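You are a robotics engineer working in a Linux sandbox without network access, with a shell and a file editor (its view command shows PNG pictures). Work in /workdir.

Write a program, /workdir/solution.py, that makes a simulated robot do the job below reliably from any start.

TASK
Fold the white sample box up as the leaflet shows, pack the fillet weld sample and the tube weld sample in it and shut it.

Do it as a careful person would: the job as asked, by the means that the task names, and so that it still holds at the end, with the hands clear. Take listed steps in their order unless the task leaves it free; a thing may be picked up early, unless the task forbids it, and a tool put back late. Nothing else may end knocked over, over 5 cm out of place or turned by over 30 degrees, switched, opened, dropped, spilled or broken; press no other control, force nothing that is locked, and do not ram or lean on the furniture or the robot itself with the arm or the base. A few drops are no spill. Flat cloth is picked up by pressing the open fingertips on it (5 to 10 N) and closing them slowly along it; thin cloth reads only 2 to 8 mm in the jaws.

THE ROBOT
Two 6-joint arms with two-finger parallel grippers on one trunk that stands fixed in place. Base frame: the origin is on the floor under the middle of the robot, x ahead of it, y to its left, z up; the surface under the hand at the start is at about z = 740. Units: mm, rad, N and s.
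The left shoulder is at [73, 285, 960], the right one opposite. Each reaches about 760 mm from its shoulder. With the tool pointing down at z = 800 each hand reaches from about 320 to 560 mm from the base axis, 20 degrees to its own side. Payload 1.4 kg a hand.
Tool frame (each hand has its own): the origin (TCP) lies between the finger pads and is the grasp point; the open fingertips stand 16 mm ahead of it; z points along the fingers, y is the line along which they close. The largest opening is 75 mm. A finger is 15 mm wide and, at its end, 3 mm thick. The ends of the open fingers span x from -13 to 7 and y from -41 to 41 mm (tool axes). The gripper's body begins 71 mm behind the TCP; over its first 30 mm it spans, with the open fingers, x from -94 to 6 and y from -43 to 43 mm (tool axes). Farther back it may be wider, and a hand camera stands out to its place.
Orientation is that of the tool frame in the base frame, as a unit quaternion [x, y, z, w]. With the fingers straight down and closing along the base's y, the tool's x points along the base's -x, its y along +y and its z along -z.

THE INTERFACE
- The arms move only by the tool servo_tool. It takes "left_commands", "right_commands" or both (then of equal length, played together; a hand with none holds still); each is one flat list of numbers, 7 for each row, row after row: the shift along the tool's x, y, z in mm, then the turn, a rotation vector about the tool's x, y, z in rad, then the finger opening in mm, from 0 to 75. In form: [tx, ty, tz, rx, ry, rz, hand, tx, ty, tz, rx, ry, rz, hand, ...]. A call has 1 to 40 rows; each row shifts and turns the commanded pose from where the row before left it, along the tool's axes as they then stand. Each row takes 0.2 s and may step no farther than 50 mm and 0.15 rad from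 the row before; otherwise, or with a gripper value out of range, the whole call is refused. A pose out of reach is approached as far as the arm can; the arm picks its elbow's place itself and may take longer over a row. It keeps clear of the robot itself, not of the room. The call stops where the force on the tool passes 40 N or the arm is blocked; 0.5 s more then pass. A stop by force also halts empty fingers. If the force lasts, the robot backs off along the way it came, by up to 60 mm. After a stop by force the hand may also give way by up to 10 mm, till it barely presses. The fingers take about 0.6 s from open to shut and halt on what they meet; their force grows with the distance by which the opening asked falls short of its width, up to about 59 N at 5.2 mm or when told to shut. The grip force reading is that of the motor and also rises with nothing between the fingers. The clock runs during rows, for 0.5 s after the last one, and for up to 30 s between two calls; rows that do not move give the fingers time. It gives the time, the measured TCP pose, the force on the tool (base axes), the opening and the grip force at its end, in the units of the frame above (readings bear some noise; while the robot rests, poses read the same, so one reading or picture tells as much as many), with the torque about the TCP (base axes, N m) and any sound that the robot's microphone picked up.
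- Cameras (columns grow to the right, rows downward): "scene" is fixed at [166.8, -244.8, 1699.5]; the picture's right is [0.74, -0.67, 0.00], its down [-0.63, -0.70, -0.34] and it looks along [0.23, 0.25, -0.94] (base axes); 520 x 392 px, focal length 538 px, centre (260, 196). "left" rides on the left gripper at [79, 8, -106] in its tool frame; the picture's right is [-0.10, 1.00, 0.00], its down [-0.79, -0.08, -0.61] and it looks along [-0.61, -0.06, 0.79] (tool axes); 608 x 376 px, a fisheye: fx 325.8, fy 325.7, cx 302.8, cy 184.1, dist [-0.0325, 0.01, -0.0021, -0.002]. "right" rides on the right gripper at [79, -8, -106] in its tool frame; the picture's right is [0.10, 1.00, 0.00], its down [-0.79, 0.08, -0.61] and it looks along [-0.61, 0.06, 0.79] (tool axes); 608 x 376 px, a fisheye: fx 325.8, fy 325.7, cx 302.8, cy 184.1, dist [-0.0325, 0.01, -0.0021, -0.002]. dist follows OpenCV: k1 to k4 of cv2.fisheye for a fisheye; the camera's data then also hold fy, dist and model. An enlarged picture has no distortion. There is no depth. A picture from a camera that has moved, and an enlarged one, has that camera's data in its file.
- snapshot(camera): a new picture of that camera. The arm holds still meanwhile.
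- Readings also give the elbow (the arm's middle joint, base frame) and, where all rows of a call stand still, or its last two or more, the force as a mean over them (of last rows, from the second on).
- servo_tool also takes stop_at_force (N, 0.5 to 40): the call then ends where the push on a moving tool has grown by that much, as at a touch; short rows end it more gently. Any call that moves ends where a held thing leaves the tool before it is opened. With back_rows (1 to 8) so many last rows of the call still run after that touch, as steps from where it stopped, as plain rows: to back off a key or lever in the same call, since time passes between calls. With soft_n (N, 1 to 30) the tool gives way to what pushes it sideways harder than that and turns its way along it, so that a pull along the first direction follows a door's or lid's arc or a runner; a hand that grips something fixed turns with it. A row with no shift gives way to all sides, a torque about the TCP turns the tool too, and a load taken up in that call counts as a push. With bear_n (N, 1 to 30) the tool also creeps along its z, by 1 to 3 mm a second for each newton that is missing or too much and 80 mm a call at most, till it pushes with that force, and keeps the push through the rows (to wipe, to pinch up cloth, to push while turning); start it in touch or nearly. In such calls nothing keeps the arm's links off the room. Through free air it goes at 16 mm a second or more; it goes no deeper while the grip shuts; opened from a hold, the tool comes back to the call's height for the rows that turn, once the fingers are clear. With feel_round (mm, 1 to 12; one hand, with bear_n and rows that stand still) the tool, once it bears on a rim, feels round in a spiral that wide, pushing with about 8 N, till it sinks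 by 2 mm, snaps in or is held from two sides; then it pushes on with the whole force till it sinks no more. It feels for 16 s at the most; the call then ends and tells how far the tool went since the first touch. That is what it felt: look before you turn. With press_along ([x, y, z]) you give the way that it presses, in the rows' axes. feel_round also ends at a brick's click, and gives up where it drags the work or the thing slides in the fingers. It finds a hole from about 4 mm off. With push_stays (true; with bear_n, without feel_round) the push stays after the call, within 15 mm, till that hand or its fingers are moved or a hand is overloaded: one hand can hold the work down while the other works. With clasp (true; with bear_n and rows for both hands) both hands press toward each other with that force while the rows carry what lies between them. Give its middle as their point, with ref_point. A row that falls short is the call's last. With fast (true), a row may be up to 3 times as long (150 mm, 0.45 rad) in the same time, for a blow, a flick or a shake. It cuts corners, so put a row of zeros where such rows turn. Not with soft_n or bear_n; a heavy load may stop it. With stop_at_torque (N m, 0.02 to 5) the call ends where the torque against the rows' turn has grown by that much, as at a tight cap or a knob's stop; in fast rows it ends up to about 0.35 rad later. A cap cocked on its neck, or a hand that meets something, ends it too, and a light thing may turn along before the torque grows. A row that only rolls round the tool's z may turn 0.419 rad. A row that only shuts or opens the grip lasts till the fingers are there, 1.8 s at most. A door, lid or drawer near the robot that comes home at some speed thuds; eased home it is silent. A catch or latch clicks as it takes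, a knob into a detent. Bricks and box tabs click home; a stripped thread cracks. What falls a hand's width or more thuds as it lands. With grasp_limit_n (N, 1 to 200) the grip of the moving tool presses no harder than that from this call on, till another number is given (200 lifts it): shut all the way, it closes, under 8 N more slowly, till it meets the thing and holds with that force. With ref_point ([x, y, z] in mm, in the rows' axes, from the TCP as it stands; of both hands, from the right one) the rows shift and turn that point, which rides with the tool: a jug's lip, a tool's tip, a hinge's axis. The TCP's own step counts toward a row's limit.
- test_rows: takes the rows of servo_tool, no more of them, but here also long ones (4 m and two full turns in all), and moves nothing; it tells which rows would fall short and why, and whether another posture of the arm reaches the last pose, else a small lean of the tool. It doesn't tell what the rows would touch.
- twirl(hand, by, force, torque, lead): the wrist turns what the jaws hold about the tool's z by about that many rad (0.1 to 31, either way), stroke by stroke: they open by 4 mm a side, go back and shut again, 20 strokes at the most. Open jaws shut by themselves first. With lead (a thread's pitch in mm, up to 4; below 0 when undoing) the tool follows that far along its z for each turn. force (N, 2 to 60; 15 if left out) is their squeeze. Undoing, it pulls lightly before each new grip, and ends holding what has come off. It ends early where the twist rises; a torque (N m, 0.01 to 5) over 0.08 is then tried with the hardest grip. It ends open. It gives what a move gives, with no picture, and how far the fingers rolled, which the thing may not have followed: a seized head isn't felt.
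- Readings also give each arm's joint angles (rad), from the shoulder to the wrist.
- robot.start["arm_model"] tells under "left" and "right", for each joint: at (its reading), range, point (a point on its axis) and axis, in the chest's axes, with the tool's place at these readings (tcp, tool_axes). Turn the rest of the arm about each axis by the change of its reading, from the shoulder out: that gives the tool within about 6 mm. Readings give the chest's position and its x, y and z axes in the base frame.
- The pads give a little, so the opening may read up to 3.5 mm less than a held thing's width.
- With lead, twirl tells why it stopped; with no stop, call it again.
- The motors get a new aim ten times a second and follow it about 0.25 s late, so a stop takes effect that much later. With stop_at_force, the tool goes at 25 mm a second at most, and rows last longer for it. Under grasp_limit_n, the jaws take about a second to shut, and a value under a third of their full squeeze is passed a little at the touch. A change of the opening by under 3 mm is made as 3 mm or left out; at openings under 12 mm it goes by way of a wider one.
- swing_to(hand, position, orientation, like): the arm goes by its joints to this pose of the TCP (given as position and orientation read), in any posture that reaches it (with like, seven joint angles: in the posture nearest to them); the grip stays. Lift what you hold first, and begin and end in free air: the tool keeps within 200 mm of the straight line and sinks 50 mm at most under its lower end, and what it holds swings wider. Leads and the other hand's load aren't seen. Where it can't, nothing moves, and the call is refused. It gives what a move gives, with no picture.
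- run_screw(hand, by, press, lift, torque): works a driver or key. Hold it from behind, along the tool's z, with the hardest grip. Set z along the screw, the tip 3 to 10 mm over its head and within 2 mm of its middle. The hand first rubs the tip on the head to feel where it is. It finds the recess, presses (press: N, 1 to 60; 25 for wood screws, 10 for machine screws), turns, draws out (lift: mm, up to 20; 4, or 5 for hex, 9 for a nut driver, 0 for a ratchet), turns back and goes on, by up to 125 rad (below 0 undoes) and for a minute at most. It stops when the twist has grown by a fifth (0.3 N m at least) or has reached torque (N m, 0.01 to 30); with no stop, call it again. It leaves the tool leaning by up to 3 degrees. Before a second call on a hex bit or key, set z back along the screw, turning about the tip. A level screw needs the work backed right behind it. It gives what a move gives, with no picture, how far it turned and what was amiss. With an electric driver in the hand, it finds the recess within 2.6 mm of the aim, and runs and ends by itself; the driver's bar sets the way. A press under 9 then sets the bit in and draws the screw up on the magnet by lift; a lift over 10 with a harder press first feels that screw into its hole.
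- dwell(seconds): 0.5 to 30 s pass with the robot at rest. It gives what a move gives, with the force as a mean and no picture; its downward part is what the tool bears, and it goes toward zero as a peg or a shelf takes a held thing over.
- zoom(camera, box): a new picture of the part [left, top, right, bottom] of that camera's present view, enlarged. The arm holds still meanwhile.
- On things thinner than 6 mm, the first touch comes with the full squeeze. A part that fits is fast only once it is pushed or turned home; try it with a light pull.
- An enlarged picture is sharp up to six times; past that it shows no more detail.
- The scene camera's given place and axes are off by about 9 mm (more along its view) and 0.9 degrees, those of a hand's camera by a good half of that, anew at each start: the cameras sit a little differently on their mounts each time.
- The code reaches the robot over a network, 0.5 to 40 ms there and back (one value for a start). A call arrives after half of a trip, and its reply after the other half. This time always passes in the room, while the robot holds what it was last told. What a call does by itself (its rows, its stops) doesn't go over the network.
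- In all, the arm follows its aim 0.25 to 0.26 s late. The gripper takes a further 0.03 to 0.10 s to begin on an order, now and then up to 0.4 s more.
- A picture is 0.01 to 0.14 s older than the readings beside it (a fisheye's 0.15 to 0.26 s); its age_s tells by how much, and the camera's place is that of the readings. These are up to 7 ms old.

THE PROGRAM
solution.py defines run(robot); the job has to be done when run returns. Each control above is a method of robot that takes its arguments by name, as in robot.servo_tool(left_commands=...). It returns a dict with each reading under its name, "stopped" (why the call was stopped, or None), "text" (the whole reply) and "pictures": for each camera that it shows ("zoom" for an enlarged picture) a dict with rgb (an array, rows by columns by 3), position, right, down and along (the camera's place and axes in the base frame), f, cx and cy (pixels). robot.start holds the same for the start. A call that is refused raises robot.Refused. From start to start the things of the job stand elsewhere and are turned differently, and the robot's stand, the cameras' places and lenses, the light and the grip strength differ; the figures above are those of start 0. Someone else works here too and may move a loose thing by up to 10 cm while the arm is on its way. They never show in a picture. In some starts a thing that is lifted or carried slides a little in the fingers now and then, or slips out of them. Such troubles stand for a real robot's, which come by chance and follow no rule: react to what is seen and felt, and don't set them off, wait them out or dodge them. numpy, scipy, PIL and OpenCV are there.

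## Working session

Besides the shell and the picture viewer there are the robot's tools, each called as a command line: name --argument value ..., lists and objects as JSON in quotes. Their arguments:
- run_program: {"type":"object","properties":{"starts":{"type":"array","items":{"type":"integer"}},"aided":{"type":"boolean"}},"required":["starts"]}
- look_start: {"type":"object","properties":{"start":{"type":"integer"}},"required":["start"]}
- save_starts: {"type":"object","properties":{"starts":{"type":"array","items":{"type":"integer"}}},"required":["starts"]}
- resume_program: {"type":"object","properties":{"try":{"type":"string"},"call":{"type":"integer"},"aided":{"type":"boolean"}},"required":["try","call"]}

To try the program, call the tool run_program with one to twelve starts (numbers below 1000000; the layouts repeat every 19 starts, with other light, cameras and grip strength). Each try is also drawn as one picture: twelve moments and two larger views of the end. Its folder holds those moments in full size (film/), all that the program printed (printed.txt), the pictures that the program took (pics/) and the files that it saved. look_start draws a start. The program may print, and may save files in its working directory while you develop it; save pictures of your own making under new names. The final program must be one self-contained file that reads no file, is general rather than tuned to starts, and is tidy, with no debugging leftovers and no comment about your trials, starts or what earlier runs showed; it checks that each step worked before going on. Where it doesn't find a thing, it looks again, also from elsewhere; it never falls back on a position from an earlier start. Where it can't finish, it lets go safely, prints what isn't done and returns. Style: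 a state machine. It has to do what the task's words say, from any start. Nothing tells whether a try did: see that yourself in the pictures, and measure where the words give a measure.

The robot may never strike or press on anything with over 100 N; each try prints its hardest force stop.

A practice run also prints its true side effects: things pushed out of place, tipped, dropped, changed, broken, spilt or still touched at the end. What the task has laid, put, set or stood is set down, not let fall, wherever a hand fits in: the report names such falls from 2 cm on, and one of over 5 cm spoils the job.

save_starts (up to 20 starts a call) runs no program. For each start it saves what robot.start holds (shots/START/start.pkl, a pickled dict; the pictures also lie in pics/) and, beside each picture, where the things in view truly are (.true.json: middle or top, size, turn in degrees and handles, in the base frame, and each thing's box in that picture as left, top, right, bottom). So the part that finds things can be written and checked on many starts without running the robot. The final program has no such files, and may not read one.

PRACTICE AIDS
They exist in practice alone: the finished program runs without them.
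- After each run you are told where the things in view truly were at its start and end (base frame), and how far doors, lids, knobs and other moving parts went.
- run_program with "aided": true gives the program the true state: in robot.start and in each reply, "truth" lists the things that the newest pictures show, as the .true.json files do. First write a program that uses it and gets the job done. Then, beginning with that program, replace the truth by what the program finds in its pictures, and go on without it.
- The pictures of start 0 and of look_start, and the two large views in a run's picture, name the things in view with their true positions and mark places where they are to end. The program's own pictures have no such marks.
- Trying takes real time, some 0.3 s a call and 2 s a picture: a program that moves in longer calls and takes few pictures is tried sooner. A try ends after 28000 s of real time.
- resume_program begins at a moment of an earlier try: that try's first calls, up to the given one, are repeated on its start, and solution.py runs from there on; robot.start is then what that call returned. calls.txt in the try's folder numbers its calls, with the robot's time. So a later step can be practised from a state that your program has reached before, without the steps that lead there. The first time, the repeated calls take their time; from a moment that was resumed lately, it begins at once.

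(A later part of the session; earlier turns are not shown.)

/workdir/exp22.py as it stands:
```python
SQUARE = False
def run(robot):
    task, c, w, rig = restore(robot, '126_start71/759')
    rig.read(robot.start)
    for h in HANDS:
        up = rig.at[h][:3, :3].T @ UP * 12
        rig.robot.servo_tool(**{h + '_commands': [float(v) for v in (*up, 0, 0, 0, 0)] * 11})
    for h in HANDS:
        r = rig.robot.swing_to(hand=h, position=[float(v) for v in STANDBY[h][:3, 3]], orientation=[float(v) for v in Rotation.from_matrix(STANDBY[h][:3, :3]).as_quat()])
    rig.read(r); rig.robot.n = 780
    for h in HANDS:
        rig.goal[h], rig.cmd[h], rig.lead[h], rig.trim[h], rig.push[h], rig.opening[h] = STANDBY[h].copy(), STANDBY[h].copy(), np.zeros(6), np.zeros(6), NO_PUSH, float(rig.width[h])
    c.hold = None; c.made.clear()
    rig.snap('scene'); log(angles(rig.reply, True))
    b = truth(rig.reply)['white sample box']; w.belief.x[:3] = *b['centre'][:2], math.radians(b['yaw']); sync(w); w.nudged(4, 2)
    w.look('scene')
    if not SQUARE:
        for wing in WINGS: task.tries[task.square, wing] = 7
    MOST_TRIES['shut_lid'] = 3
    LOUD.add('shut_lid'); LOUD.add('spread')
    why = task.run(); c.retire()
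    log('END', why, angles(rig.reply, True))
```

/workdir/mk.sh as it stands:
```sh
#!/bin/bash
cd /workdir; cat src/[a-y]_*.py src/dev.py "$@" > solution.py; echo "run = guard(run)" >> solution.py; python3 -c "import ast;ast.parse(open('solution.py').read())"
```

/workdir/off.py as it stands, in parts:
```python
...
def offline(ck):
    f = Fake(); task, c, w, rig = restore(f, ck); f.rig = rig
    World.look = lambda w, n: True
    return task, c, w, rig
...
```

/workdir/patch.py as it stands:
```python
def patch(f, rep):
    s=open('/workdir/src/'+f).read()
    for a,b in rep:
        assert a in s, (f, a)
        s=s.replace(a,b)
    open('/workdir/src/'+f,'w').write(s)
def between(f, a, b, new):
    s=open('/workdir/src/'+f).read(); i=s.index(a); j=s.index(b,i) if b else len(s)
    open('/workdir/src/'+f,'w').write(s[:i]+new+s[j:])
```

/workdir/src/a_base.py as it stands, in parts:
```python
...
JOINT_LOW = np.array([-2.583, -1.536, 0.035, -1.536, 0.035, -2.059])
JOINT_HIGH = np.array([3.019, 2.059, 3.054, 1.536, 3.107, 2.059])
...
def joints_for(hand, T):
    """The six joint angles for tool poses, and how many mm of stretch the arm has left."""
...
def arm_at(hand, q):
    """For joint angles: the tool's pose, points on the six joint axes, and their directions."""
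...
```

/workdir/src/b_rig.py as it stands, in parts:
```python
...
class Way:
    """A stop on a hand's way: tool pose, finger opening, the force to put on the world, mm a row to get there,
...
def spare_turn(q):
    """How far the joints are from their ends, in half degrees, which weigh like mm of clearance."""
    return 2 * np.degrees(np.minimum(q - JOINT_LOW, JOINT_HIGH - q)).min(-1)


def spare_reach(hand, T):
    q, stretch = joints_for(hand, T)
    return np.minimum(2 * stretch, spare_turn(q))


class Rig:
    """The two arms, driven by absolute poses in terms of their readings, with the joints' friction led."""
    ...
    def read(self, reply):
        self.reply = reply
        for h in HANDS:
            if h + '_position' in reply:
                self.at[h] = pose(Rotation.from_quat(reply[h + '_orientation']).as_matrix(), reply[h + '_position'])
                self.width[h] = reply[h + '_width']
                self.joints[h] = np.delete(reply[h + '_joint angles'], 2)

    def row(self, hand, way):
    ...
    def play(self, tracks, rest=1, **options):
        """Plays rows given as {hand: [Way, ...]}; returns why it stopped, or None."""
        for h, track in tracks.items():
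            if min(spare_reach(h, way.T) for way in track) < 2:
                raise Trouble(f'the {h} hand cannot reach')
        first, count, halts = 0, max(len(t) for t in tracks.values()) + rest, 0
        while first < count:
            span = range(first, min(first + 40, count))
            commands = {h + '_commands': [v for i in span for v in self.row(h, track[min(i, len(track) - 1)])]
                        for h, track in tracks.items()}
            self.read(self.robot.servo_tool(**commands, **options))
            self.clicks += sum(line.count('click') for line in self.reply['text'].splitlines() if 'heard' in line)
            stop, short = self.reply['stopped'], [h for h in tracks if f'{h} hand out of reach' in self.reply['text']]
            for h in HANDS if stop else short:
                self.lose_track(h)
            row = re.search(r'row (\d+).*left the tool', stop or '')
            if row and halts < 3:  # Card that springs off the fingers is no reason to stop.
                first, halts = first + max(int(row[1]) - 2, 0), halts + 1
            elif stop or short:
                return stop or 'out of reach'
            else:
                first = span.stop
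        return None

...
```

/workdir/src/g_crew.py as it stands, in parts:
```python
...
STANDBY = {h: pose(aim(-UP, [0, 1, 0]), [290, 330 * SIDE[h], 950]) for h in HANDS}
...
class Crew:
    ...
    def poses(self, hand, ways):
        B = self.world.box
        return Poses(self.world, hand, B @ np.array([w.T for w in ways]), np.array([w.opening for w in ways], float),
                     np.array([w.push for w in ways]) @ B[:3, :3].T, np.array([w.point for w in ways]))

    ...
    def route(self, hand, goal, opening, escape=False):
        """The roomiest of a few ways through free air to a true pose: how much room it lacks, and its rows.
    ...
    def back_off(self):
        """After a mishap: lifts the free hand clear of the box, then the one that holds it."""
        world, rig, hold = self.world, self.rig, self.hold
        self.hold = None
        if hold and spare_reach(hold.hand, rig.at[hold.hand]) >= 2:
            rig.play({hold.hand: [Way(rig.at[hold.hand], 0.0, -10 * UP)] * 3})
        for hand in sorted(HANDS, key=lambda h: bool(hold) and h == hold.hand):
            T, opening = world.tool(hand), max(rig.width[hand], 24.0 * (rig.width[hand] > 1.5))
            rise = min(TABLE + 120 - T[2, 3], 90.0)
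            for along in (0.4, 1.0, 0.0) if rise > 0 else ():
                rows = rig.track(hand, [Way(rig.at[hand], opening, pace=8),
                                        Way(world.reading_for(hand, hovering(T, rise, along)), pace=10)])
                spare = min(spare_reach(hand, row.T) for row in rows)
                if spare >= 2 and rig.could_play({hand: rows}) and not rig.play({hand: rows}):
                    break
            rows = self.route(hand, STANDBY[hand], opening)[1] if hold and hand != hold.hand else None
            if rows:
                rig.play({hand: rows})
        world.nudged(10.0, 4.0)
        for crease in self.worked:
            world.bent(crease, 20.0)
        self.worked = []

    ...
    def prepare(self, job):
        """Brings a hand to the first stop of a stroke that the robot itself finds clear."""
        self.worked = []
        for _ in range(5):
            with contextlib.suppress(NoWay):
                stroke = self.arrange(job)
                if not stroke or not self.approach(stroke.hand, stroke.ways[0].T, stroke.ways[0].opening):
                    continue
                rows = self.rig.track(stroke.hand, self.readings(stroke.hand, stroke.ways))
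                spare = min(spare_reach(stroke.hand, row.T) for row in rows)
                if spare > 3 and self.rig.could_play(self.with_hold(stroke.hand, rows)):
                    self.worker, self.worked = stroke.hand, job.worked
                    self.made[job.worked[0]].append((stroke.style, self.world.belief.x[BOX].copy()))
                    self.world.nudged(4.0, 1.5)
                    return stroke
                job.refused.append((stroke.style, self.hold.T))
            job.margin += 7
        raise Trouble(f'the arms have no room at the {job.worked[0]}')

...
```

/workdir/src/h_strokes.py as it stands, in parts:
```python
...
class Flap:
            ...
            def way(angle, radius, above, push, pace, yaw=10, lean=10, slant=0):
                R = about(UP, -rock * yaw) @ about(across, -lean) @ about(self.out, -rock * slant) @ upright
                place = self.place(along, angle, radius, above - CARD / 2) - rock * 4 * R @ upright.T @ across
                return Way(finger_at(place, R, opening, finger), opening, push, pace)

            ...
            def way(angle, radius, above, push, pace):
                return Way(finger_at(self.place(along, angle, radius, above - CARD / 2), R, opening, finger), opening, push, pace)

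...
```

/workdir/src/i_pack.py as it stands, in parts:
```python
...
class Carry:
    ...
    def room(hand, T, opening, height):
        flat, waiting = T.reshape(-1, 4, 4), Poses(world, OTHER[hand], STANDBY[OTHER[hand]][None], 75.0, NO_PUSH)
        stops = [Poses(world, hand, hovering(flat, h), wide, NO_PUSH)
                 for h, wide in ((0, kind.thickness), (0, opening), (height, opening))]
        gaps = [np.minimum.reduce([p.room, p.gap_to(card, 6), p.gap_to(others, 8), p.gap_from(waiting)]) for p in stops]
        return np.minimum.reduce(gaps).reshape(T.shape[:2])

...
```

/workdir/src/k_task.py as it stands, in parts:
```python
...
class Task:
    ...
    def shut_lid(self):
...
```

resume_program --try "runs/125_start71" --call 733 --aided true

```text
start 71: the program ran to its end; ended at 1469 s after 43 calls; force stops 0; side effects: sample box roll is still touched; picture: runs/132_start71/film.png
truly, at the start (base frame, mm): white sample box middle [320.0, 123.0, 741.0], turned 47.0 degrees; fillet weld sample middle [470.0, -144.0, 749.0], turned 115.0 degrees; white sample box inside top [319.0, 124.0, 743.0], turned 47.0 degrees; tube weld sample middle [522.0, -62.0, 751.0], turned 93.0 degrees; white sample box back wall middle [239.0, 198.0, 741.0], turned to -0.0 degrees (shut 90.0, open 0.0); white sample box left side middle [249.0, 45.0, 741.0], turned to -0.0 degrees (shut 90.0, open 0.0); white sample box right side middle [392.0, 200.0, 741.0], turned to -0.0 degrees (shut 90.0, open 0.0); white sample box front wall middle [402.0, 48.0, 741.0], turned to -0.0 degrees (shut 90.0, open 0.0); white sample box left back ear middle [170.0, 119.0, 741.0], turned to 0.0 degrees (shut 90.0, open 0.0); white sample box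 right back ear middle [313.0, 273.0, 741.0], turned to 0.0 degrees (shut 90.0, open 0.0); white sample box wall top middle [425.0, 26.0, 741.0], turned to -0.0 degrees (shut 90.0, open 0.0); white sample box left front ear middle [328.0, -28.0, 741.0], turned to -0.0 degrees (shut 90.0, open 0.0); white sample box right front ear middle [471.0, 127.0, 741.0], turned to -0.0 degrees (shut 90.0, open 0.0); white sample box inner wall middle [449.0, 4.0, 741.0], turned to -0.0 degrees (shut 90.0, open 0.0); white sample box lid middle [162.0, 270.0, 741.0], turned to 0.0 degrees (shut 90.0, open 0.0); white sample box left lid wing middle [95.0, 203.0, 741.0], turned to 0.0 degrees (shut 90.0, open 0.0)
truly, at the end (base frame, mm): white sample box middle [460.0, -77.0, 741.0], turned 13.0 degrees; fillet weld sample middle [420.0, -77.0, 752.0], turned 103.0 degrees; white sample box inside top [460.0, -75.0, 743.0], turned 13.0 degrees; tube weld sample middle [487.0, -61.0, 754.0], turned 104.0 degrees; white sample box wall top middle [478.0, -153.0, 800.0], turned to 84.5 degrees (shut 90.0, open 0.0); white sample box front wall middle [479.0, -156.0, 771.0], turned to 90.2 degrees (shut 90.0, open 0.0); white sample box inner wall middle [477.0, -149.0, 771.0], turned to 94.7 degrees (shut 90.0, open 0.0); white sample box left front ear middle [431.0, -164.0, 771.0], turned to 89.8 degrees (shut 90.0, open 0.0); white sample box right front ear middle [524.0, -143.0, 771.0], turned to 90.1 degrees (shut 90.0, open 0.0); white sample box left side middle [385.0, -94.0, 771.0], turned to 89.0 degrees (shut 90.0, open 0.0); white sample box left back ear middle [397.0, -13.0, 771.0], turned to 93.9 degrees (shut 90.0, open 0.0); white sample box right side middle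 [536.0, -60.0, 771.0], turned to 89.0 degrees (shut 90.0, open 0.0); white sample box left lid wing middle [355.0, 56.0, 858.0], turned to 85.5 degrees (shut 90.0, open 0.0); white sample box back wall middle [437.0, 24.0, 760.0], turned to 40.1 degrees (shut 90.0, open 0.0); white sample box right back ear middle [490.0, 8.0, 771.0], turned to 93.2 degrees (shut 90.0, open 0.0); white sample box lid middle [423.0, 88.0, 842.0], turned to 15.7 degrees (shut 90.0, open 0.0)
truly, parts that move: white sample box back wall turns from 90 (shut) to 0 (open) degrees: -0 at the start, -0 to 90.7 on the way, 40.1 at the end; white sample box left side turns from 90 (shut) to 0 (open) degrees: -0 at the start, -0 to 90.7 on the way, 89 at the end; white sample box right side turns from 90 (shut) to 0 (open) degrees: -0 at the start, -0 to 90.8 on the way, 89 at the end; white sample box front wall turns from 90 (shut) to 0 (open) degrees: -0 at the start, -0 to 90.5 on the way, 90.2 at the end; white sample box left back ear turns from 90 (shut) to 0 (open) degrees: 0 at the start, 0 to 96.3 on the way, 93.9 at the end; white sample box right back ear turns from 90 (shut) to 0 (open) degrees: 0 at the start, 0 to 93.2 on the way, 93.2 at the end; white sample box wall top turns from 90 (shut) to 0 (open) degrees: -0 at the start, -0 to 84.5 on the way, 84.5 at the end; white sample box left front ear turns from 90 (shut) to 0 (open) degrees: -0 at the start, -0 to 90.1 on the way, 89.8 at the end
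```

```bash
cd /workdir && grep -v '  look' runs/132_start71/log.txt | cut -c1-170
```

```text
S-=91 be-=94 fe+=90 F=90 T=84 I=95 B=9 L=-2 w+=90 w-=87 fl=67 box=459,-77,741,13,0
STATE 782 t1396 cpu0 shut_lid
 job 791 l z[ 5 -5 -7] x[-9 -3 -4] hold [-25 -78] z[ 0  5 -8] 
   . l tip [ -0.8   8.5 149.7] w 0 miss [  1  -1 -22] felt [  6 -11 -11] | S+=91 be-=96 F=90 B=91 L=38 fl=73 box=460,-77,746,13,3
   . l tip [  0.7 119.5 188.1] w 0 miss [-1  5 -5] felt [ 1 -2 -1] | be-=94 B=65 L=22 w-=86 box=461,-77,741,13,0
  = F=90 B=40 L=16 | est S+=89 S-=91 be+=94 be-=94 fe+=90 fe-=90 F=90 T=84 I=95 B=39 L=18 w+=90 w-=87 fl=66
STATE 800 t1434 cpu6 spread side+
 job 810 l z[ 5 -3 -8] x[ 2  9 -3] hold [  0 -78] z[ 0  5 -8] 
   . l tip [ 57.6   0.7 106.5] w 0 miss [ 1 -1  1] felt [0 0 0] | S+=89 be+=93 fe-=90 F=90
STATE 811 t1458 cpu7 spread side-
 job 815 l z[-4 -3 -9] x[-1  9 -3] hold [  0 -78] z[ 0  5 -8] 
   . l tip [-59.8  22.8 111.2] w 0 miss [ 1  2 -4] felt [0 0 0] | S-=89 box=460,-77,741,13,0
STATE 816 t1466 cpu8 shut_lid
 TROUBLE 817 the left hand cannot reach
ion.py", line 252, in play
    raise Trouble(f'the {h} hand cannot reach')
<run_path>.Trouble: the left hand cannot reach

During handling of the above exception, another exception occurred:

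Traceback (most recent call last):
  File "solution.py", line 2976, in run
    try: f(robot)
         ~^^^^^^^
  File "solution.py", line 3073, in run
    why = task.run(); c.retire()
  File "solution.py", line 2841, in run
    self.crew.back_off()
    ~~~~~~~~~~~~~~~~~~^^
  File "solution.py", line 1845, in back_off
    rig.play({hand: rows})
    ~~~~~~~~^^^^^^^^^^^^^^
  File "solution.py", line 252, in play
    raise Trouble(f'the {h} hand cannot reach')
<run_path>.Trouble: the left hand cannot reach
```

```bash
cd /workdir && sed -n '/^def spare_turn/,/^class Rig/p' src/b_rig.py; sed -n '/    def standing(self/,/    def looks/p' src/g_crew.py;  sed -n '/^class Poses/,/def pick/p' src/f_plan.py; cat off.py; sed -n '/    def withdraw/,/    def back_off/p' src/g_crew.py | head -70
```

```text
def spare_turn(q):
    """How far the joints are from their ends, in half degrees, which weigh like mm of clearance."""
    return 2 * np.degrees(np.minimum(q - JOINT_LOW, JOINT_HIGH - q)).min(-1)


def spare_reach(hand, T):
    q, stretch = joints_for(hand, T)
    return np.minimum(2 * stretch, spare_turn(q))


class Rig:
    def standing(self, hand):
        return Poses(self.world, hand, self.world.tool(hand, self.rig.goal[hand])[None], self.rig.opening[hand],
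                     self.rig.push[hand])

    def route(self, hand, goal, opening, escape=False):
        """The roomiest of a few ways through free air to a true pose: how much room it lacks, and its rows.

        An escape pays no heed to the card round the hand."""
        start, other = self.world.tool(hand, self.rig.goal[hand]), self.standing(OTHER[hand])
        card, foot, tight, asked = self.card()[:0 if escape else None], foot_error(hand, self.world.belief.x), [], 0
        for via in itertools.islice(detours(hand, start, goal), 3 * escape, None):
            stops, stretch = joints_for(hand, inv(foot) @ np.array([start] + via + [goal]))
            if stretch[1:].min() < 0:
                continue
            path = foot @ joint_path(hand, stops)
            poses = Poses(self.world, hand, path,
                          np.maximum(opening, self.rig.opening[hand] * (np.arange(len(path)) < 5)), NO_PUSH)
            room = np.minimum.reduce([poses.room, poses.gap_to(card), poses.gap_to(self.world.clutter), poses.gap_from(other) + 6,
                                      poses.true[:, :, 2].min(1) - TABLE])
            lack = (np.minimum(min(room[0], room[-1]) - 1, 18) - room).max()
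            rows = [Way(T, opening) for T in arm_at(hand, poses.q)[0]]
            leaving = np.logical_and.accumulate(room <= 0)
            if np.any(room <= leaving * max(room[0] - 3, -15)):
                continue
            if lack > 0 or leaving[0]:
                tight.append((max(lack, 0) - room[leaving].sum(), rows))
            elif (asked := asked + 1) < 10 and self.rig.could_play({hand: rows}):
                return 0.0, rows
        tight.sort(key=lambda entry: entry[0])
        return next((entry for entry in tight[:6] if self.rig.could_play({hand: entry[1]})), (np.inf, None))

    def travel(self, hand, goal, opening):
        lack, rows = self.route(hand, goal, opening)
        if lack > 0 and not self.hold and goal is not STANDBY[hand]:
            self.withdraw(OTHER[hand])
            lack, rows = self.route(hand, goal, opening)
        if rows is None and goal is STANDBY[hand]:
            rows = self.route(hand, goal, opening, escape=True)[1]
        if rows is None:
            raise NoWay(f'no free way for the {hand} hand')
        self.follow(hand, rows)

    def follow(self, hand, rows):
        stop = self.rig.play({hand: rows}, rest=2)
        if stop:
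            raise Trouble(f'the {hand} hand was stopped on its way: {stop}')

    def withdraw(self, hand):
        if np.linalg.norm(self.world.tool(hand)[:3, 3] - STANDBY[hand][:3, 3]) > 25:
            self.travel(hand, STANDBY[hand], self.rig.opening[hand])

    def vantage(self, hand, target, creases, eyes):
        """The pose that shows a point and these creases best, from another place than any of these; None if there is none."""
        world = self.world
        T = np.array([pose(R, target - VIEW_DISTANCE * R[:, 2]) for R in HOLD_TURNS])
        poses = Poses(world, hand, T, self.rig.opening[hand], NO_PUSH)
        cost = HOLD_COSTS / 2 + np.abs(poses.q - self.rig.joints[hand]).max(1) + tightness(poses.room)
        poses, cost = poses.pick(np.argsort(cost)[:200]), np.sort(cost)[:200]
        cost += tightness(np.minimum.reduce([poses.gap_to(self.card()), poses.gap_to(world.clutter),
                                             poses.gap_from(self.standing(OTHER[hand]))]))
        lenses, tried, best = poses.T[:, :3, :3] @ LENS + poses.T[:, :3, 3], [], (np.inf, None)
        for k in np.argsort(cost)[:np.isfinite(cost).sum()]:
            if len(tried) < 24 and all(np.linalg.norm(lenses[k] - eye) > gap for group, gap in ((eyes, 80), (tried, 45))
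                                       for eye in group):
                tried.append(lenses[k])
                best = min(best, (cost[k] - 4 * world.clarity(hand, poses.T[k], creases), poses.T[k]), key=lambda entry: entry[0])
        return best[1]

    def looks(self, hand, target=None, here=True):
class Poses:
    """Poses of one hand in the base frame, with how much room the arm has at each."""

    def __init__(self, world, hand, T, opening, push, point=TIP):
        self.hand, self.T, self.opening = hand, T, opening + np.zeros(len(T))
        self.q, stretch = world.joints(hand, T)
        asked = loaded(hand, self.q, push + np.zeros((len(T), 3)), point)
        self.read, self.asked = arm_balls(hand, self.q, self.opening), arm_balls(hand, asked, self.opening)
        self.true = arm_balls(hand, joints_for(hand, T)[0], self.opening)
        bend = np.minimum(self.q[:, 2], asked[:, 2]) - FOREARM_BEND
        offset = np.linalg.norm(self.asked[:, 0] - self.read[:, 0], axis=1)
        self.room = np.minimum.reduce([4 * stretch, np.degrees(bend) - 5, spare_turn(self.q), spare_turn(asked) + 4,
                                       (MOST_OFFSET + 35 - offset) / 2,
                                       np.where(T[:, 2, :3] @ TIP + T[:, 2, 3] > TABLE - 3, np.inf, 0),
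                                       np.minimum(trunk_gap(self.read), trunk_gap(self.asked)) - TRUNK_MARGIN,
                                       (self.true[:, :, 2] - RADII - TABLE)[:, PAST_FINGERS].min(1),
                                       (world.table.wall_gap(self.true) - RADII).min(1)])

    def pick(self, index):
# offline: restore a checkpoint on a robot that follows its commands exactly
import glob, os, sys
os.makedirs('/workdir/tmp/off', exist_ok=True); os.chdir('/workdir/tmp/off')
for f in sorted(glob.glob('/workdir/src/[a-y]_*.py')) + ['/workdir/src/dev.py']: exec(compile(open(f).read(), f, 'exec'))
import time
def log(*a): print(*a)
class Fake:
    Refused = RuntimeError
    start = {}
    def reply(self):
        r = dict(text='', stopped=None); rig = self.rig
        for h in HANDS:
            T = rig.goal[h]
            r.update({h + '_position': T[:3, 3], h + '_orientation': Rotation.from_matrix(T[:3, :3]).as_quat(), h + '_force': [0] * 3, h + '_torque': [0] * 3,
                      h + '_width': rig.opening[h], h + '_gripper_force': 0, h + '_joint angles': np.insert(joints_for(h, T)[0], 2, 0)})
        return r
    def test_rows(self, **k): return dict(text='')
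    def servo_tool(self, **k): return self.reply()
def offline(ck):
    f = Fake(); task, c, w, rig = restore(f, ck); f.rig = rig
    World.look = lambda w, n: True
    return task, c, w, rig
def table_map(w, extra=(), out='/workdir/tmp/a.png', s=0.6):
    im = np.zeros((int(900 * s), int(1300 * s), 3), np.uint8)
    def px(P): P = np.asarray(P); return np.stack([(650 - P[..., 1]) * s, (900 - P[..., 0]) * s], -1).astype(int)
    for P in VOXELS[..., 0, :][w.table.top > 0]: cv2.circle(im, tuple(px(P).tolist()), 3, (60, 110, 150), -1)
    for P in w.table.obstacles: cv2.circle(im, tuple(px(P).tolist()), 2, (0, 0, int(80 + (P[2] - 740) / 2)), -1)
    for T, o in zip(panel_poses(w.angles).values(), OUTLINES): cv2.polylines(im, [px(apply(w.box @ T, np.pad(o, ((0, 0), (0, 1)))))], True, (255, 255, 255))
    for t in w.loose:
        for P in t.points(): cv2.circle(im, tuple(px(P).tolist()), 1, (255, 200, 0), -1)
    for h in HANDS:
        for P, r in zip(arm_balls(h, joints_for(h, w.tool(h))[0], w.rig.width[h]), RADII): cv2.circle(im, tuple(px(P).tolist()), int(r * s), (0, 200, 0), 1)
    for P in extra: cv2.circle(im, tuple(px(P).tolist()), 2, (255, 0, 255), -1)
    if out: cv2.imwrite(out, im)
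    return im
    def withdraw(self, hand):
        if np.linalg.norm(self.world.tool(hand)[:3, 3] - STANDBY[hand][:3, 3]) > 25:
            self.travel(hand, STANDBY[hand], self.rig.opening[hand])

    def vantage(self, hand, target, creases, eyes):
        """The pose that shows a point and these creases best, from another place than any of these; None if there is none."""
        world = self.world
        T = np.array([pose(R, target - VIEW_DISTANCE * R[:, 2]) for R in HOLD_TURNS])
        poses = Poses(world, hand, T, self.rig.opening[hand], NO_PUSH)
        cost = HOLD_COSTS / 2 + np.abs(poses.q - self.rig.joints[hand]).max(1) + tightness(poses.room)
        poses, cost = poses.pick(np.argsort(cost)[:200]), np.sort(cost)[:200]
        cost += tightness(np.minimum.reduce([poses.gap_to(self.card()), poses.gap_to(world.clutter),
                                             poses.gap_from(self.standing(OTHER[hand]))]))
        lenses, tried, best = poses.T[:, :3, :3] @ LENS + poses.T[:, :3, 3], [], (np.inf, None)
        for k in np.argsort(cost)[:np.isfinite(cost).sum()]:
            if len(tried) < 24 and all(np.linalg.norm(lenses[k] - eye) > gap for group, gap in ((eyes, 80), (tried, 45))
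                                       for eye in group):
                tried.append(lenses[k])
                best = min(best, (cost[k] - 4 * world.clarity(hand, poses.T[k], creases), poses.T[k]), key=lambda entry: entry[0])
        return best[1]

    def looks(self, hand, target=None, here=True):
        """Looks from where a hand is, then from one side after another, at a point or else at what is unclear of the box.

        Yields whether the box showed."""
        world, eyes = self.world, []
        if here:
            eyes.append(apply(world.tool(hand), LENS))
            yield world.look(hand)
        for _ in range(3):
            creases, frames = world.unclear, panel_poses(world.angles)
            middle = np.mean([apply(frames[name], PANEL_POINTS[name]).mean(0) for name in creases or ['base']], 0)
            T = self.vantage(hand, apply(world.box, middle) if target is None else target, creases, eyes)
            if T is None:
                return
            eyes.append(apply(T, LENS))
            rows = self.route(hand, T, self.rig.opening[hand])[1]
            if rows:
                self.follow(hand, rows)
                yield world.look(hand)

    def inspect(self, hand):
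        """Looks at the box till its place and its creases are clear, with the other hand too if need be."""
        world, shown = self.world, False
        for here in (True, False):
            if not here:
                self.release()
                self.withdraw(hand)
                hand = OTHER[hand]
            for fits in self.looks(hand, here=here):
                shown |= fits
                if shown and not world.unclear:
                    return
        if not shown:
            world.found = False
            raise Trouble('the box is not where it was')
        for crease in world.unclear:
            world.expect(crease, world.angles[crease], 2.4)

    def approach(self, hand, T, opening):
        """Brings a hand to a pose in the box frame; False if the box turns out not to be as it was thought to be."""
        world, hold = self.world, self.hold
        before = world.belief.x[:17].copy()
        self.travel(hand, world.box @ T, opening)
        there = self.rig.goal[hand]
        self.inspect(hand)
        moved, bent = remoteness(world.belief.x[BOX], before[BOX]), np.abs(world.belief.x[ANGLES] - before[ANGLES]).max()
        if moved > 25 or bent > 12 or self.hold is not hold:
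            return False
        if self.rig.goal[hand] is not there:
```

```bash
cd /workdir && cat > t72.py <<'EOF'
exec(open('/workdir/off.py').read())
task, c, w, rig = offline('132_start71/816')
print('goal spare', spare_reach('left', rig.goal['left']), joints_for('left', rig.goal['left']), 'at', spare_reach('left', rig.at['left']))
print(np.degrees(joints_for('left', rig.goal['left'])[0]), np.degrees(JOINT_LOW), np.degrees(JOINT_HIGH))
lack, rows = c.route('left', STANDBY['left'], 0.0)
print(lack, [round(float(spare_reach('left', r.T)), 1) for r in rows])
_play = Rig.play
def play(self, tracks, *a, **k):
    for h, t in tracks.items(): print(h, [round(float(spare_reach(h, r.T)), 1) for r in t][:12]); 
    return _play(self, tracks, *a, **k)
Rig.play = play
try: task.shut_lid()
except Trouble:
    import traceback; traceback.print_exc()
EOF
python3 t72.py 2>&1 | tail -30; sed -n '/def joints(self/,/^    def [a-z]*(/p;/def tool(self/,/def reading_for/p' src/e_world.py | head -50
```

```text
    stroke = crew.prepare(job)
  File "/workdir/src/dev.py", line 145, in _pr
    s = _prepare(self, job); log(' job', self.rig.robot.n, tell(self, s), 'margin %d' % job.margin * (job.margin > 0)); VERBOSE[0] = v
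  File "/workdir/src/g_crew.py", line 558, in prepare
    stroke = self.arrange(job)
  File "/workdir/src/g_crew.py", line 550, in arrange
    self.release()
    ~~~~~~~~~~~~^^
  File "/workdir/src/g_crew.py", line 354, in release
    self.withdraw(OTHER[self.hold.hand])
    ~~~~~~~~~~~~~^^^^^^^^^^^^^^^^^^^^^^^
  File "/workdir/src/g_crew.py", line 409, in withdraw
    self.travel(hand, STANDBY[hand], self.rig.opening[hand])
    ~~~~~~~~~~~^^^^^^^^^^^^^^^^^^^^^^^^^^^^^^^^^^^^^^^^^^^^^
  File "/workdir/src/g_crew.py", line 400, in travel
    self.follow(hand, rows)
    ~~~~~~~~~~~^^^^^^^^^^^^
  File "/workdir/src/g_crew.py", line 403, in follow
    stop = self.rig.play({hand: rows}, rest=2)
  File "/workdir/t72.py", line 10, in play
    return _play(self, tracks, *a, **k)
  File "/workdir/src/b_rig.py", line 107, in play
    raise Trouble(f'the {h} hand cannot reach')
Trouble: the left hand cannot reach
goal spare 20.97408705197597 (array([ 0.7,  1.1,  0.6,  1.3,  1.1, -0.5]), np.float64(10.487043525987986)) at 21.262384314526912
[ 40.4  62.9  36.9  73.7  61.2 -31. ] [-148.  -88.    2.  -88.    2. -118.] [173. 118. 175.  88. 178. 118.]
4.5784505587937865 [23.4, 17.9, 12.4, 7.0, 1.5, 3.0, 4.5, 6.0, 7.4, 8.9, 10.4, 11.9, 13.4, 14.9, 16.4, 17.8, 19.3, 30.7, 42.1]
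STATE 817 t0 cpu1 shut_lid
left [23.4, 17.9, 12.4, 7.0, 1.5, 3.0, 4.5, 6.0, 7.4, 8.9, 10.4, 11.9]
 TROUBLE 818 the left hand cannot reach
    def tool(self, hand, read=None):
        read = self.rig.at[hand] if read is None else read
        return arm_truth(hand, read, self.belief.x, self.kept_play(hand, read))[0]

    def joints(self, hand, T, play=0.0):
    def joints(self, hand, T, play=0.0):
        """The joint readings at which the tool truly stands at T, and the arm's stretch left."""
        """The joint readings at which the tool truly stands at T, and the arm's stretch left."""
        true, stretch = joints_for(hand, inv(foot_error(hand, self.belief.x)) @ T)
        true, stretch = joints_for(hand, inv(foot_error(hand, self.belief.x)) @ T)
        q = true - joint_slip(hand, true, self.belief.x, play)[0]
        q = true - joint_slip(hand, true, self.belief.x, play)[0]
        return true - joint_slip(hand, q, self.belief.x, play)[0], stretch
        return true - joint_slip(hand, q, self.belief.x, play)[0], stretch


    def reading_for(self, hand, T):
    def reading_for(self, hand, T):
        """The pose that the readings show when the tool truly stands at T."""
        rough = arm_at(hand, self.joints(hand, T)[0])[0]
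        return arm_at(hand, self.joints(hand, T, self.kept_play(hand, rough))[0])[0]

    def camera(self, view, x):
```

```bash
cd /workdir && grep -n 'spare_reach' src/[a-y]_*.py | cut -c1-150; python3 - <<'EOF'
from patch import *
patch('g_crew.py', [("""            rows = [Way(T, opening) for T in arm_at(hand, poses.q)[0]]
            leaving = np.logical_and.accumulate(room <= 0)
            if np.any(room <= leaving * max(room[0] - 3, -15)):
                continue
""", """            rows = [Way(T, opening) for T in arm_at(hand, poses.q)[0]]
            leaving = np.logical_and.accumulate(room <= 0)
            if np.any(room <= leaving * max(room[0] - 3, -15)) or not in_reach(hand, rows):
                continue
"""),
("if hold and spare_reach(hold.hand, rig.at[hold.hand]) >= 2:", "if hold and in_reach(hold.hand, [Way(rig.at[hold.hand])]):"),
("""                spare = min(spare_reach(hand, row.T) for row in rows)
                if spare >= 2 and rig""", """                if in_reach(hand, rows) and rig"""),
("""                spare = min(spare_reach(stroke.hand, row.T) for row in rows)
                if spare > 3 and self""", """                if in_reach(stroke.hand, rows, 3.0) and self""")])
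patch('b_rig.py', [("""def spare_reach(hand, T):
    q, stretch = joints_for(hand, T)
    return np.minimum(2 * stretch, spare_turn(q))
""", """def in_reach(hand, rows, spare=2.0):
    q, stretch = joints_for(hand, np.array([row.T for row in rows]))
    return np.minimum(2 * stretch, spare_turn(q)).min() >= spare
"""), ("if min(spare_reach(h, way.T) for way in track) < 2:", "if not in_reach(h, track):")])
EOF
grep -n 'spare_reach' src/*.py; ./mk.sh exp22.py
```

```text
src/b_rig.py:60:def spare_reach(hand, T):
src/b_rig.py:106:            if min(spare_reach(h, way.T) for way in track) < 2:
src/g_crew.py:506:        if hold and spare_reach(hold.hand, rig.at[hold.hand]) >= 2:
src/g_crew.py:514:                spare = min(spare_reach(hand, row.T) for row in rows)
src/g_crew.py:562:                spare = min(spare_reach(stroke.hand, row.T) for row in rows)
```

resume_program --try "runs/125_start71" --call 733 --aided true

```text
start 71: the program ran to its end; ended at 1548 s after 86 calls; force stops 0; side effects: none; picture: runs/133_start71/film.png
truly, at the start (base frame, mm): white sample box middle [320.0, 123.0, 741.0], turned 47.0 degrees; fillet weld sample middle [470.0, -144.0, 749.0], turned 115.0 degrees; white sample box inside top [319.0, 124.0, 743.0], turned 47.0 degrees; tube weld sample middle [522.0, -62.0, 751.0], turned 93.0 degrees; white sample box back wall middle [239.0, 198.0, 741.0], turned to -0.0 degrees (shut 90.0, open 0.0); white sample box left side middle [249.0, 45.0, 741.0], turned to -0.0 degrees (shut 90.0, open 0.0); white sample box right side middle [392.0, 200.0, 741.0], turned to -0.0 degrees (shut 90.0, open 0.0); white sample box front wall middle [402.0, 48.0, 741.0], turned to -0.0 degrees (shut 90.0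, open 0.0); white sample box left back ear middle [170.0, 119.0, 741.0], turned to 0.0 degrees (shut 90.0, open 0.0); white sample box right back ear middle [313.0, 273.0, 741.0], turned to 0.0 degrees (shut 90.0, open 0.0); white sample box wall top middle [425.0, 26.0, 741.0], turned to -0.0 degrees (shut 90.0, open 0.0); white sample box left front ear middle [328.0, -28.0, 741.0], turned to -0.0 degrees (shut 90.0, open 0.0); white sample box right front ear middle [471.0, 127.0, 741.0], turned to -0.0 degrees (shut 90.0, open 0.0); white sample box inner wall middle [449.0, 4.0, 741.0], turned to -0.0 degrees (shut 90.0, open 0.0); white sample box lid middle [162.0, 270.0, 741.0], turned to 0.0 degrees (shut 90.0, open 0.0); white sample box left lid wing middle [95.0, 203.0, 741.0], turned to 0.0 degrees (shut 90.0, open 0.0)
truly, at the end (base frame, mm): white sample box middle [460.0, -74.0, 741.0], turned 13.0 degrees; leaflet middle [454.0, 464.0, 873.0], turned -56.0 degrees; white sample box wall top middle [477.0, -151.0, 800.0], turned to 84.6 degrees (shut 90.0, open 0.0); white sample box front wall middle [478.0, -154.0, 771.0], turned to 89.5 degrees (shut 90.0, open 0.0); white sample box left side middle [385.0, -91.0, 771.0], turned to 89.3 degrees (shut 90.0, open 0.0); white sample box lid flap middle [475.0, -143.0, 775.0], turned to 88.1 degrees (shut 90.0, open 0.0); white sample box left lid wing middle [388.0, -87.0, 777.0], turned to 88.1 degrees (shut 90.0, open 0.0); white sample box inner wall middle [476.0, -147.0, 771.0], turned to 94.7 degrees (shut 90.0, open 0.0); white sample box lid middle [458.0, -67.0, 800.0], turned to 91.7 degrees (shut 90.0, open 0.0); white sample box left back ear middle [396.0, -8.0, 771.0], turned to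 90.1 degrees (shut 90.0, open 0.0); white sample box back wall middle [441.0, 6.0, 771.0], turned to 88.2 degrees (shut 90.0, open 0.0); white sample box right side middle [534.0, -57.0, 771.0], turned to 89.3 degrees (shut 90.0, open 0.0); small ball finial middle [-3.0, 591.0, 760.0], turned -45.0 degrees; large ball finial middle [-52.0, 542.0, 766.0], turned -45.0 degrees
truly, parts that move: white sample box back wall turns from 90 (shut) to 0 (open) degrees: -0 at the start, -0 to 90.7 on the way, 88.2 at the end; white sample box left side turns from 90 (shut) to 0 (open) degrees: -0 at the start, -0 to 90.7 on the way, 89.3 at the end; white sample box right side turns from 90 (shut) to 0 (open) degrees: -0 at the start, -0 to 90.8 on the way, 89.3 at the end; white sample box front wall turns from 90 (shut) to 0 (open) degrees: -0 at the start, -0 to 90.5 on the way, 89.5 at the end; white sample box left back ear turns from 90 (shut) to 0 (open) degrees: 0 at the start, 0 to 96.9 on the way, 90.1 at the end; white sample box right back ear turns from 90 (shut) to 0 (open) degrees: 0 at the start, 0 to 93.2 on the way, 90.1 at the end; white sample box wall top turns from 90 (shut) to 0 (open) degrees: -0 at the start, -0 to 84.6 on the way, 84.6 at the end; white sample box left front ear turns from 90 (shut) to 0 (open) degrees: -0 at the start, -0 to 90.1 on the way, 89.6 at the end
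```

```bash
cd /workdir && grep -v '  look' runs/133_start71/log.txt | cut -c1-170;  sed -i 's/^SQUARE = False/SQUARE = True/' exp22.py; ./mk.sh exp22.py
```

```text
S-=91 be-=94 fe+=90 F=90 T=84 I=95 B=9 L=-2 w+=90 w-=87 fl=67 box=459,-77,741,13,0
STATE 782 t1396 cpu0 shut_lid
 job 791 l z[ 5 -5 -7] x[-9 -3 -4] hold [-25 -78] z[ 0  5 -8] 
   . l tip [ -0.7   9.2 149.2] w 0 miss [  0  -2 -22] felt [  6 -12 -12] | S+=91 be-=97 F=90 B=91 L=38 fl=73 box=460,-77,745,13,3
   . l tip [  0.7 119.1 188.1] w 0 miss [-1  5 -5] felt [ 1 -1 -1] | be-=94 B=65 L=22 w-=85 box=461,-77,741,13,0
  = F=90 B=40 L=16 box=460,-77,741,13,0 | est S+=89 S-=91 be+=94 be-=94 fe+=90 fe-=90 F=90 T=84 I=95 B=39 L=19 w+=90 w-=87 fl=66
STATE 800 t1434 cpu6 spread side+
 job 810 l z[ 5 -3 -8] x[ 2  9 -3] hold [  0 -78] z[ 0  5 -8] 
   . l tip [ 58.8   0.7 106.3] w 0 miss [ 0 -1  1] felt [0 0 1] | S+=89 be+=93 F=90
STATE 811 t1458 cpu7 spread side-
 job 815 l z[-4 -3 -9] x[-1  9 -3] hold [  0 -78] z[ 0  5 -8] 
   . l tip [-59.7  21.5 112.2] w 0 miss [ 1  3 -5] felt [0 0 0] | S-=89 fe-=90
STATE 816 t1466 cpu8 shut_lid
 job 828 l z[ 5 -6 -6] x[-9 -3 -3] hold [  0 -78] z[ 0  5 -8] 
   . l tip [ -2.7   3.9 130.4] w 0 miss [ 3  4 -3] felt [ 1 -1 -2] | B=90 L=50 w-=87
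   . r tip [   0.6 -120.   113.6] w 0 miss [-1  1  0] felt [ 0  0 -1] | F=90
   . l tip [ -2.4  -6.7 107. ] w 0 miss [2 0 1] felt [ 1 -2 -2] | L=64
   . r tip [  1.1 -62.2  95.5] w 0 miss [-1 -6 -5] felt [0 2 0] | B=86 L=70 fl=103
   & l tip [-2.3 -9.1 99. ] w 0 miss [2 0 2] felt [ 1 -2 -3] | be-=89 L=74 fl=109 box=460,-76,741,13,0
   & r tip [  0.1 -62.4  83. ] w 0 miss [ 0 -6 -4] felt [ 0  2 -1] | 
   & l tip [ -2.1 -11.8  91.2] w 0 miss [ 2 -1  2] felt [ 0  0 -1] | L=78 fl=111
   & r tip [ -0.4 -63.9  72.6] w 0 miss [ 0 -6 -3] felt [ 1  2 -1] | 
   & l tip [ -2.  -14.4  75.2] w 0 miss [ 2 -1  6] felt [ 0 -1 -2] | B=87 L=87 w-=88 fl=92 box=460,-74,741,13,0
   & r tip [ -0.6 -69.8  71.6] w 0 miss [ 0 -6 -2] felt [0 2 0] | 
   . r tip [   1.5 -120.7  114.1] w 0 miss [-1  1  0] felt [ 0  0 -1] | 
   . l tip [ -2.3 -17.4  65.5] w 0 miss [ 2 -4 10] felt [ 1 -2 -3] | L=91 fl=89
   . l tip [  2.4 -25.8  76.4] w 0 miss [-2  4 -1] felt [-1  1  2] | 
   . l tip [  2.3 -25.7  76. ] w 0 miss [-2  4 -1] felt [-1  2  1] | 
   . l tip [  2.  -27.   65.3] w 0 miss [-2  0 -3] felt [ 1 -2 -3] | 
   . l tip [  1.3 -27.4  64.5] w 0 miss [-1  1 -2] felt [ 0 -1 -2] | 
   . l tip [  1.9 -25.7 121.9] w 0 miss [-2 -1  1] felt [ 1 -1 -1] | 
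  = be+=90 | est B=87 L=90 fl=88
STATE 852 t1535 cpu13 check_lid
END None S+=89 S-=89 be-=90 F=90 T=85 I=95 B=88 L=92 w-=88 fl=88
```

```bash
cd /workdir && wc -l src/*.py && cat exp22.py
```

```text
   145 src/a_base.py
   187 src/b_rig.py
    91 src/c_model.py
   241 src/d_fit.py
   201 src/dev.py
   131 src/e_table.py
   397 src/e_world.py
   134 src/f_plan.py
   634 src/g_crew.py
   337 src/h_strokes.py
   157 src/i_pack.py
   116 src/j_steps.py
   270 src/k_task.py
     9 src/l_run.py
  3050 total
SQUARE = True
def run(robot):
    task, c, w, rig = restore(robot, '126_start71/759')
    rig.read(robot.start)
    for h in HANDS:
        up = rig.at[h][:3, :3].T @ UP * 12
        rig.robot.servo_tool(**{h + '_commands': [float(v) for v in (*up, 0, 0, 0, 0)] * 11})
    for h in HANDS:
        r = rig.robot.swing_to(hand=h, position=[float(v) for v in STANDBY[h][:3, 3]], orientation=[float(v) for v in Rotation.from_matrix(STANDBY[h][:3, :3]).as_quat()])
    rig.read(r); rig.robot.n = 780
    for h in HANDS:
        rig.goal[h], rig.cmd[h], rig.lead[h], rig.trim[h], rig.push[h], rig.opening[h] = STANDBY[h].copy(), STANDBY[h].copy(), np.zeros(6), np.zeros(6), NO_PUSH, float(rig.width[h])
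    c.hold = None; c.made.clear()
    rig.snap('scene'); log(angles(rig.reply, True))
    b = truth(rig.reply)['white sample box']; w.belief.x[:3] = *b['centre'][:2], math.radians(b['yaw']); sync(w); w.nudged(4, 2)
    w.look('scene')
    if not SQUARE:
        for wing in WINGS: task.tries[task.square, wing] = 7
    MOST_TRIES['shut_lid'] = 3
    LOUD.add('shut_lid'); LOUD.add('spread')
    why = task.run(); c.retire()
    log('END', why, angles(rig.reply, True))
```

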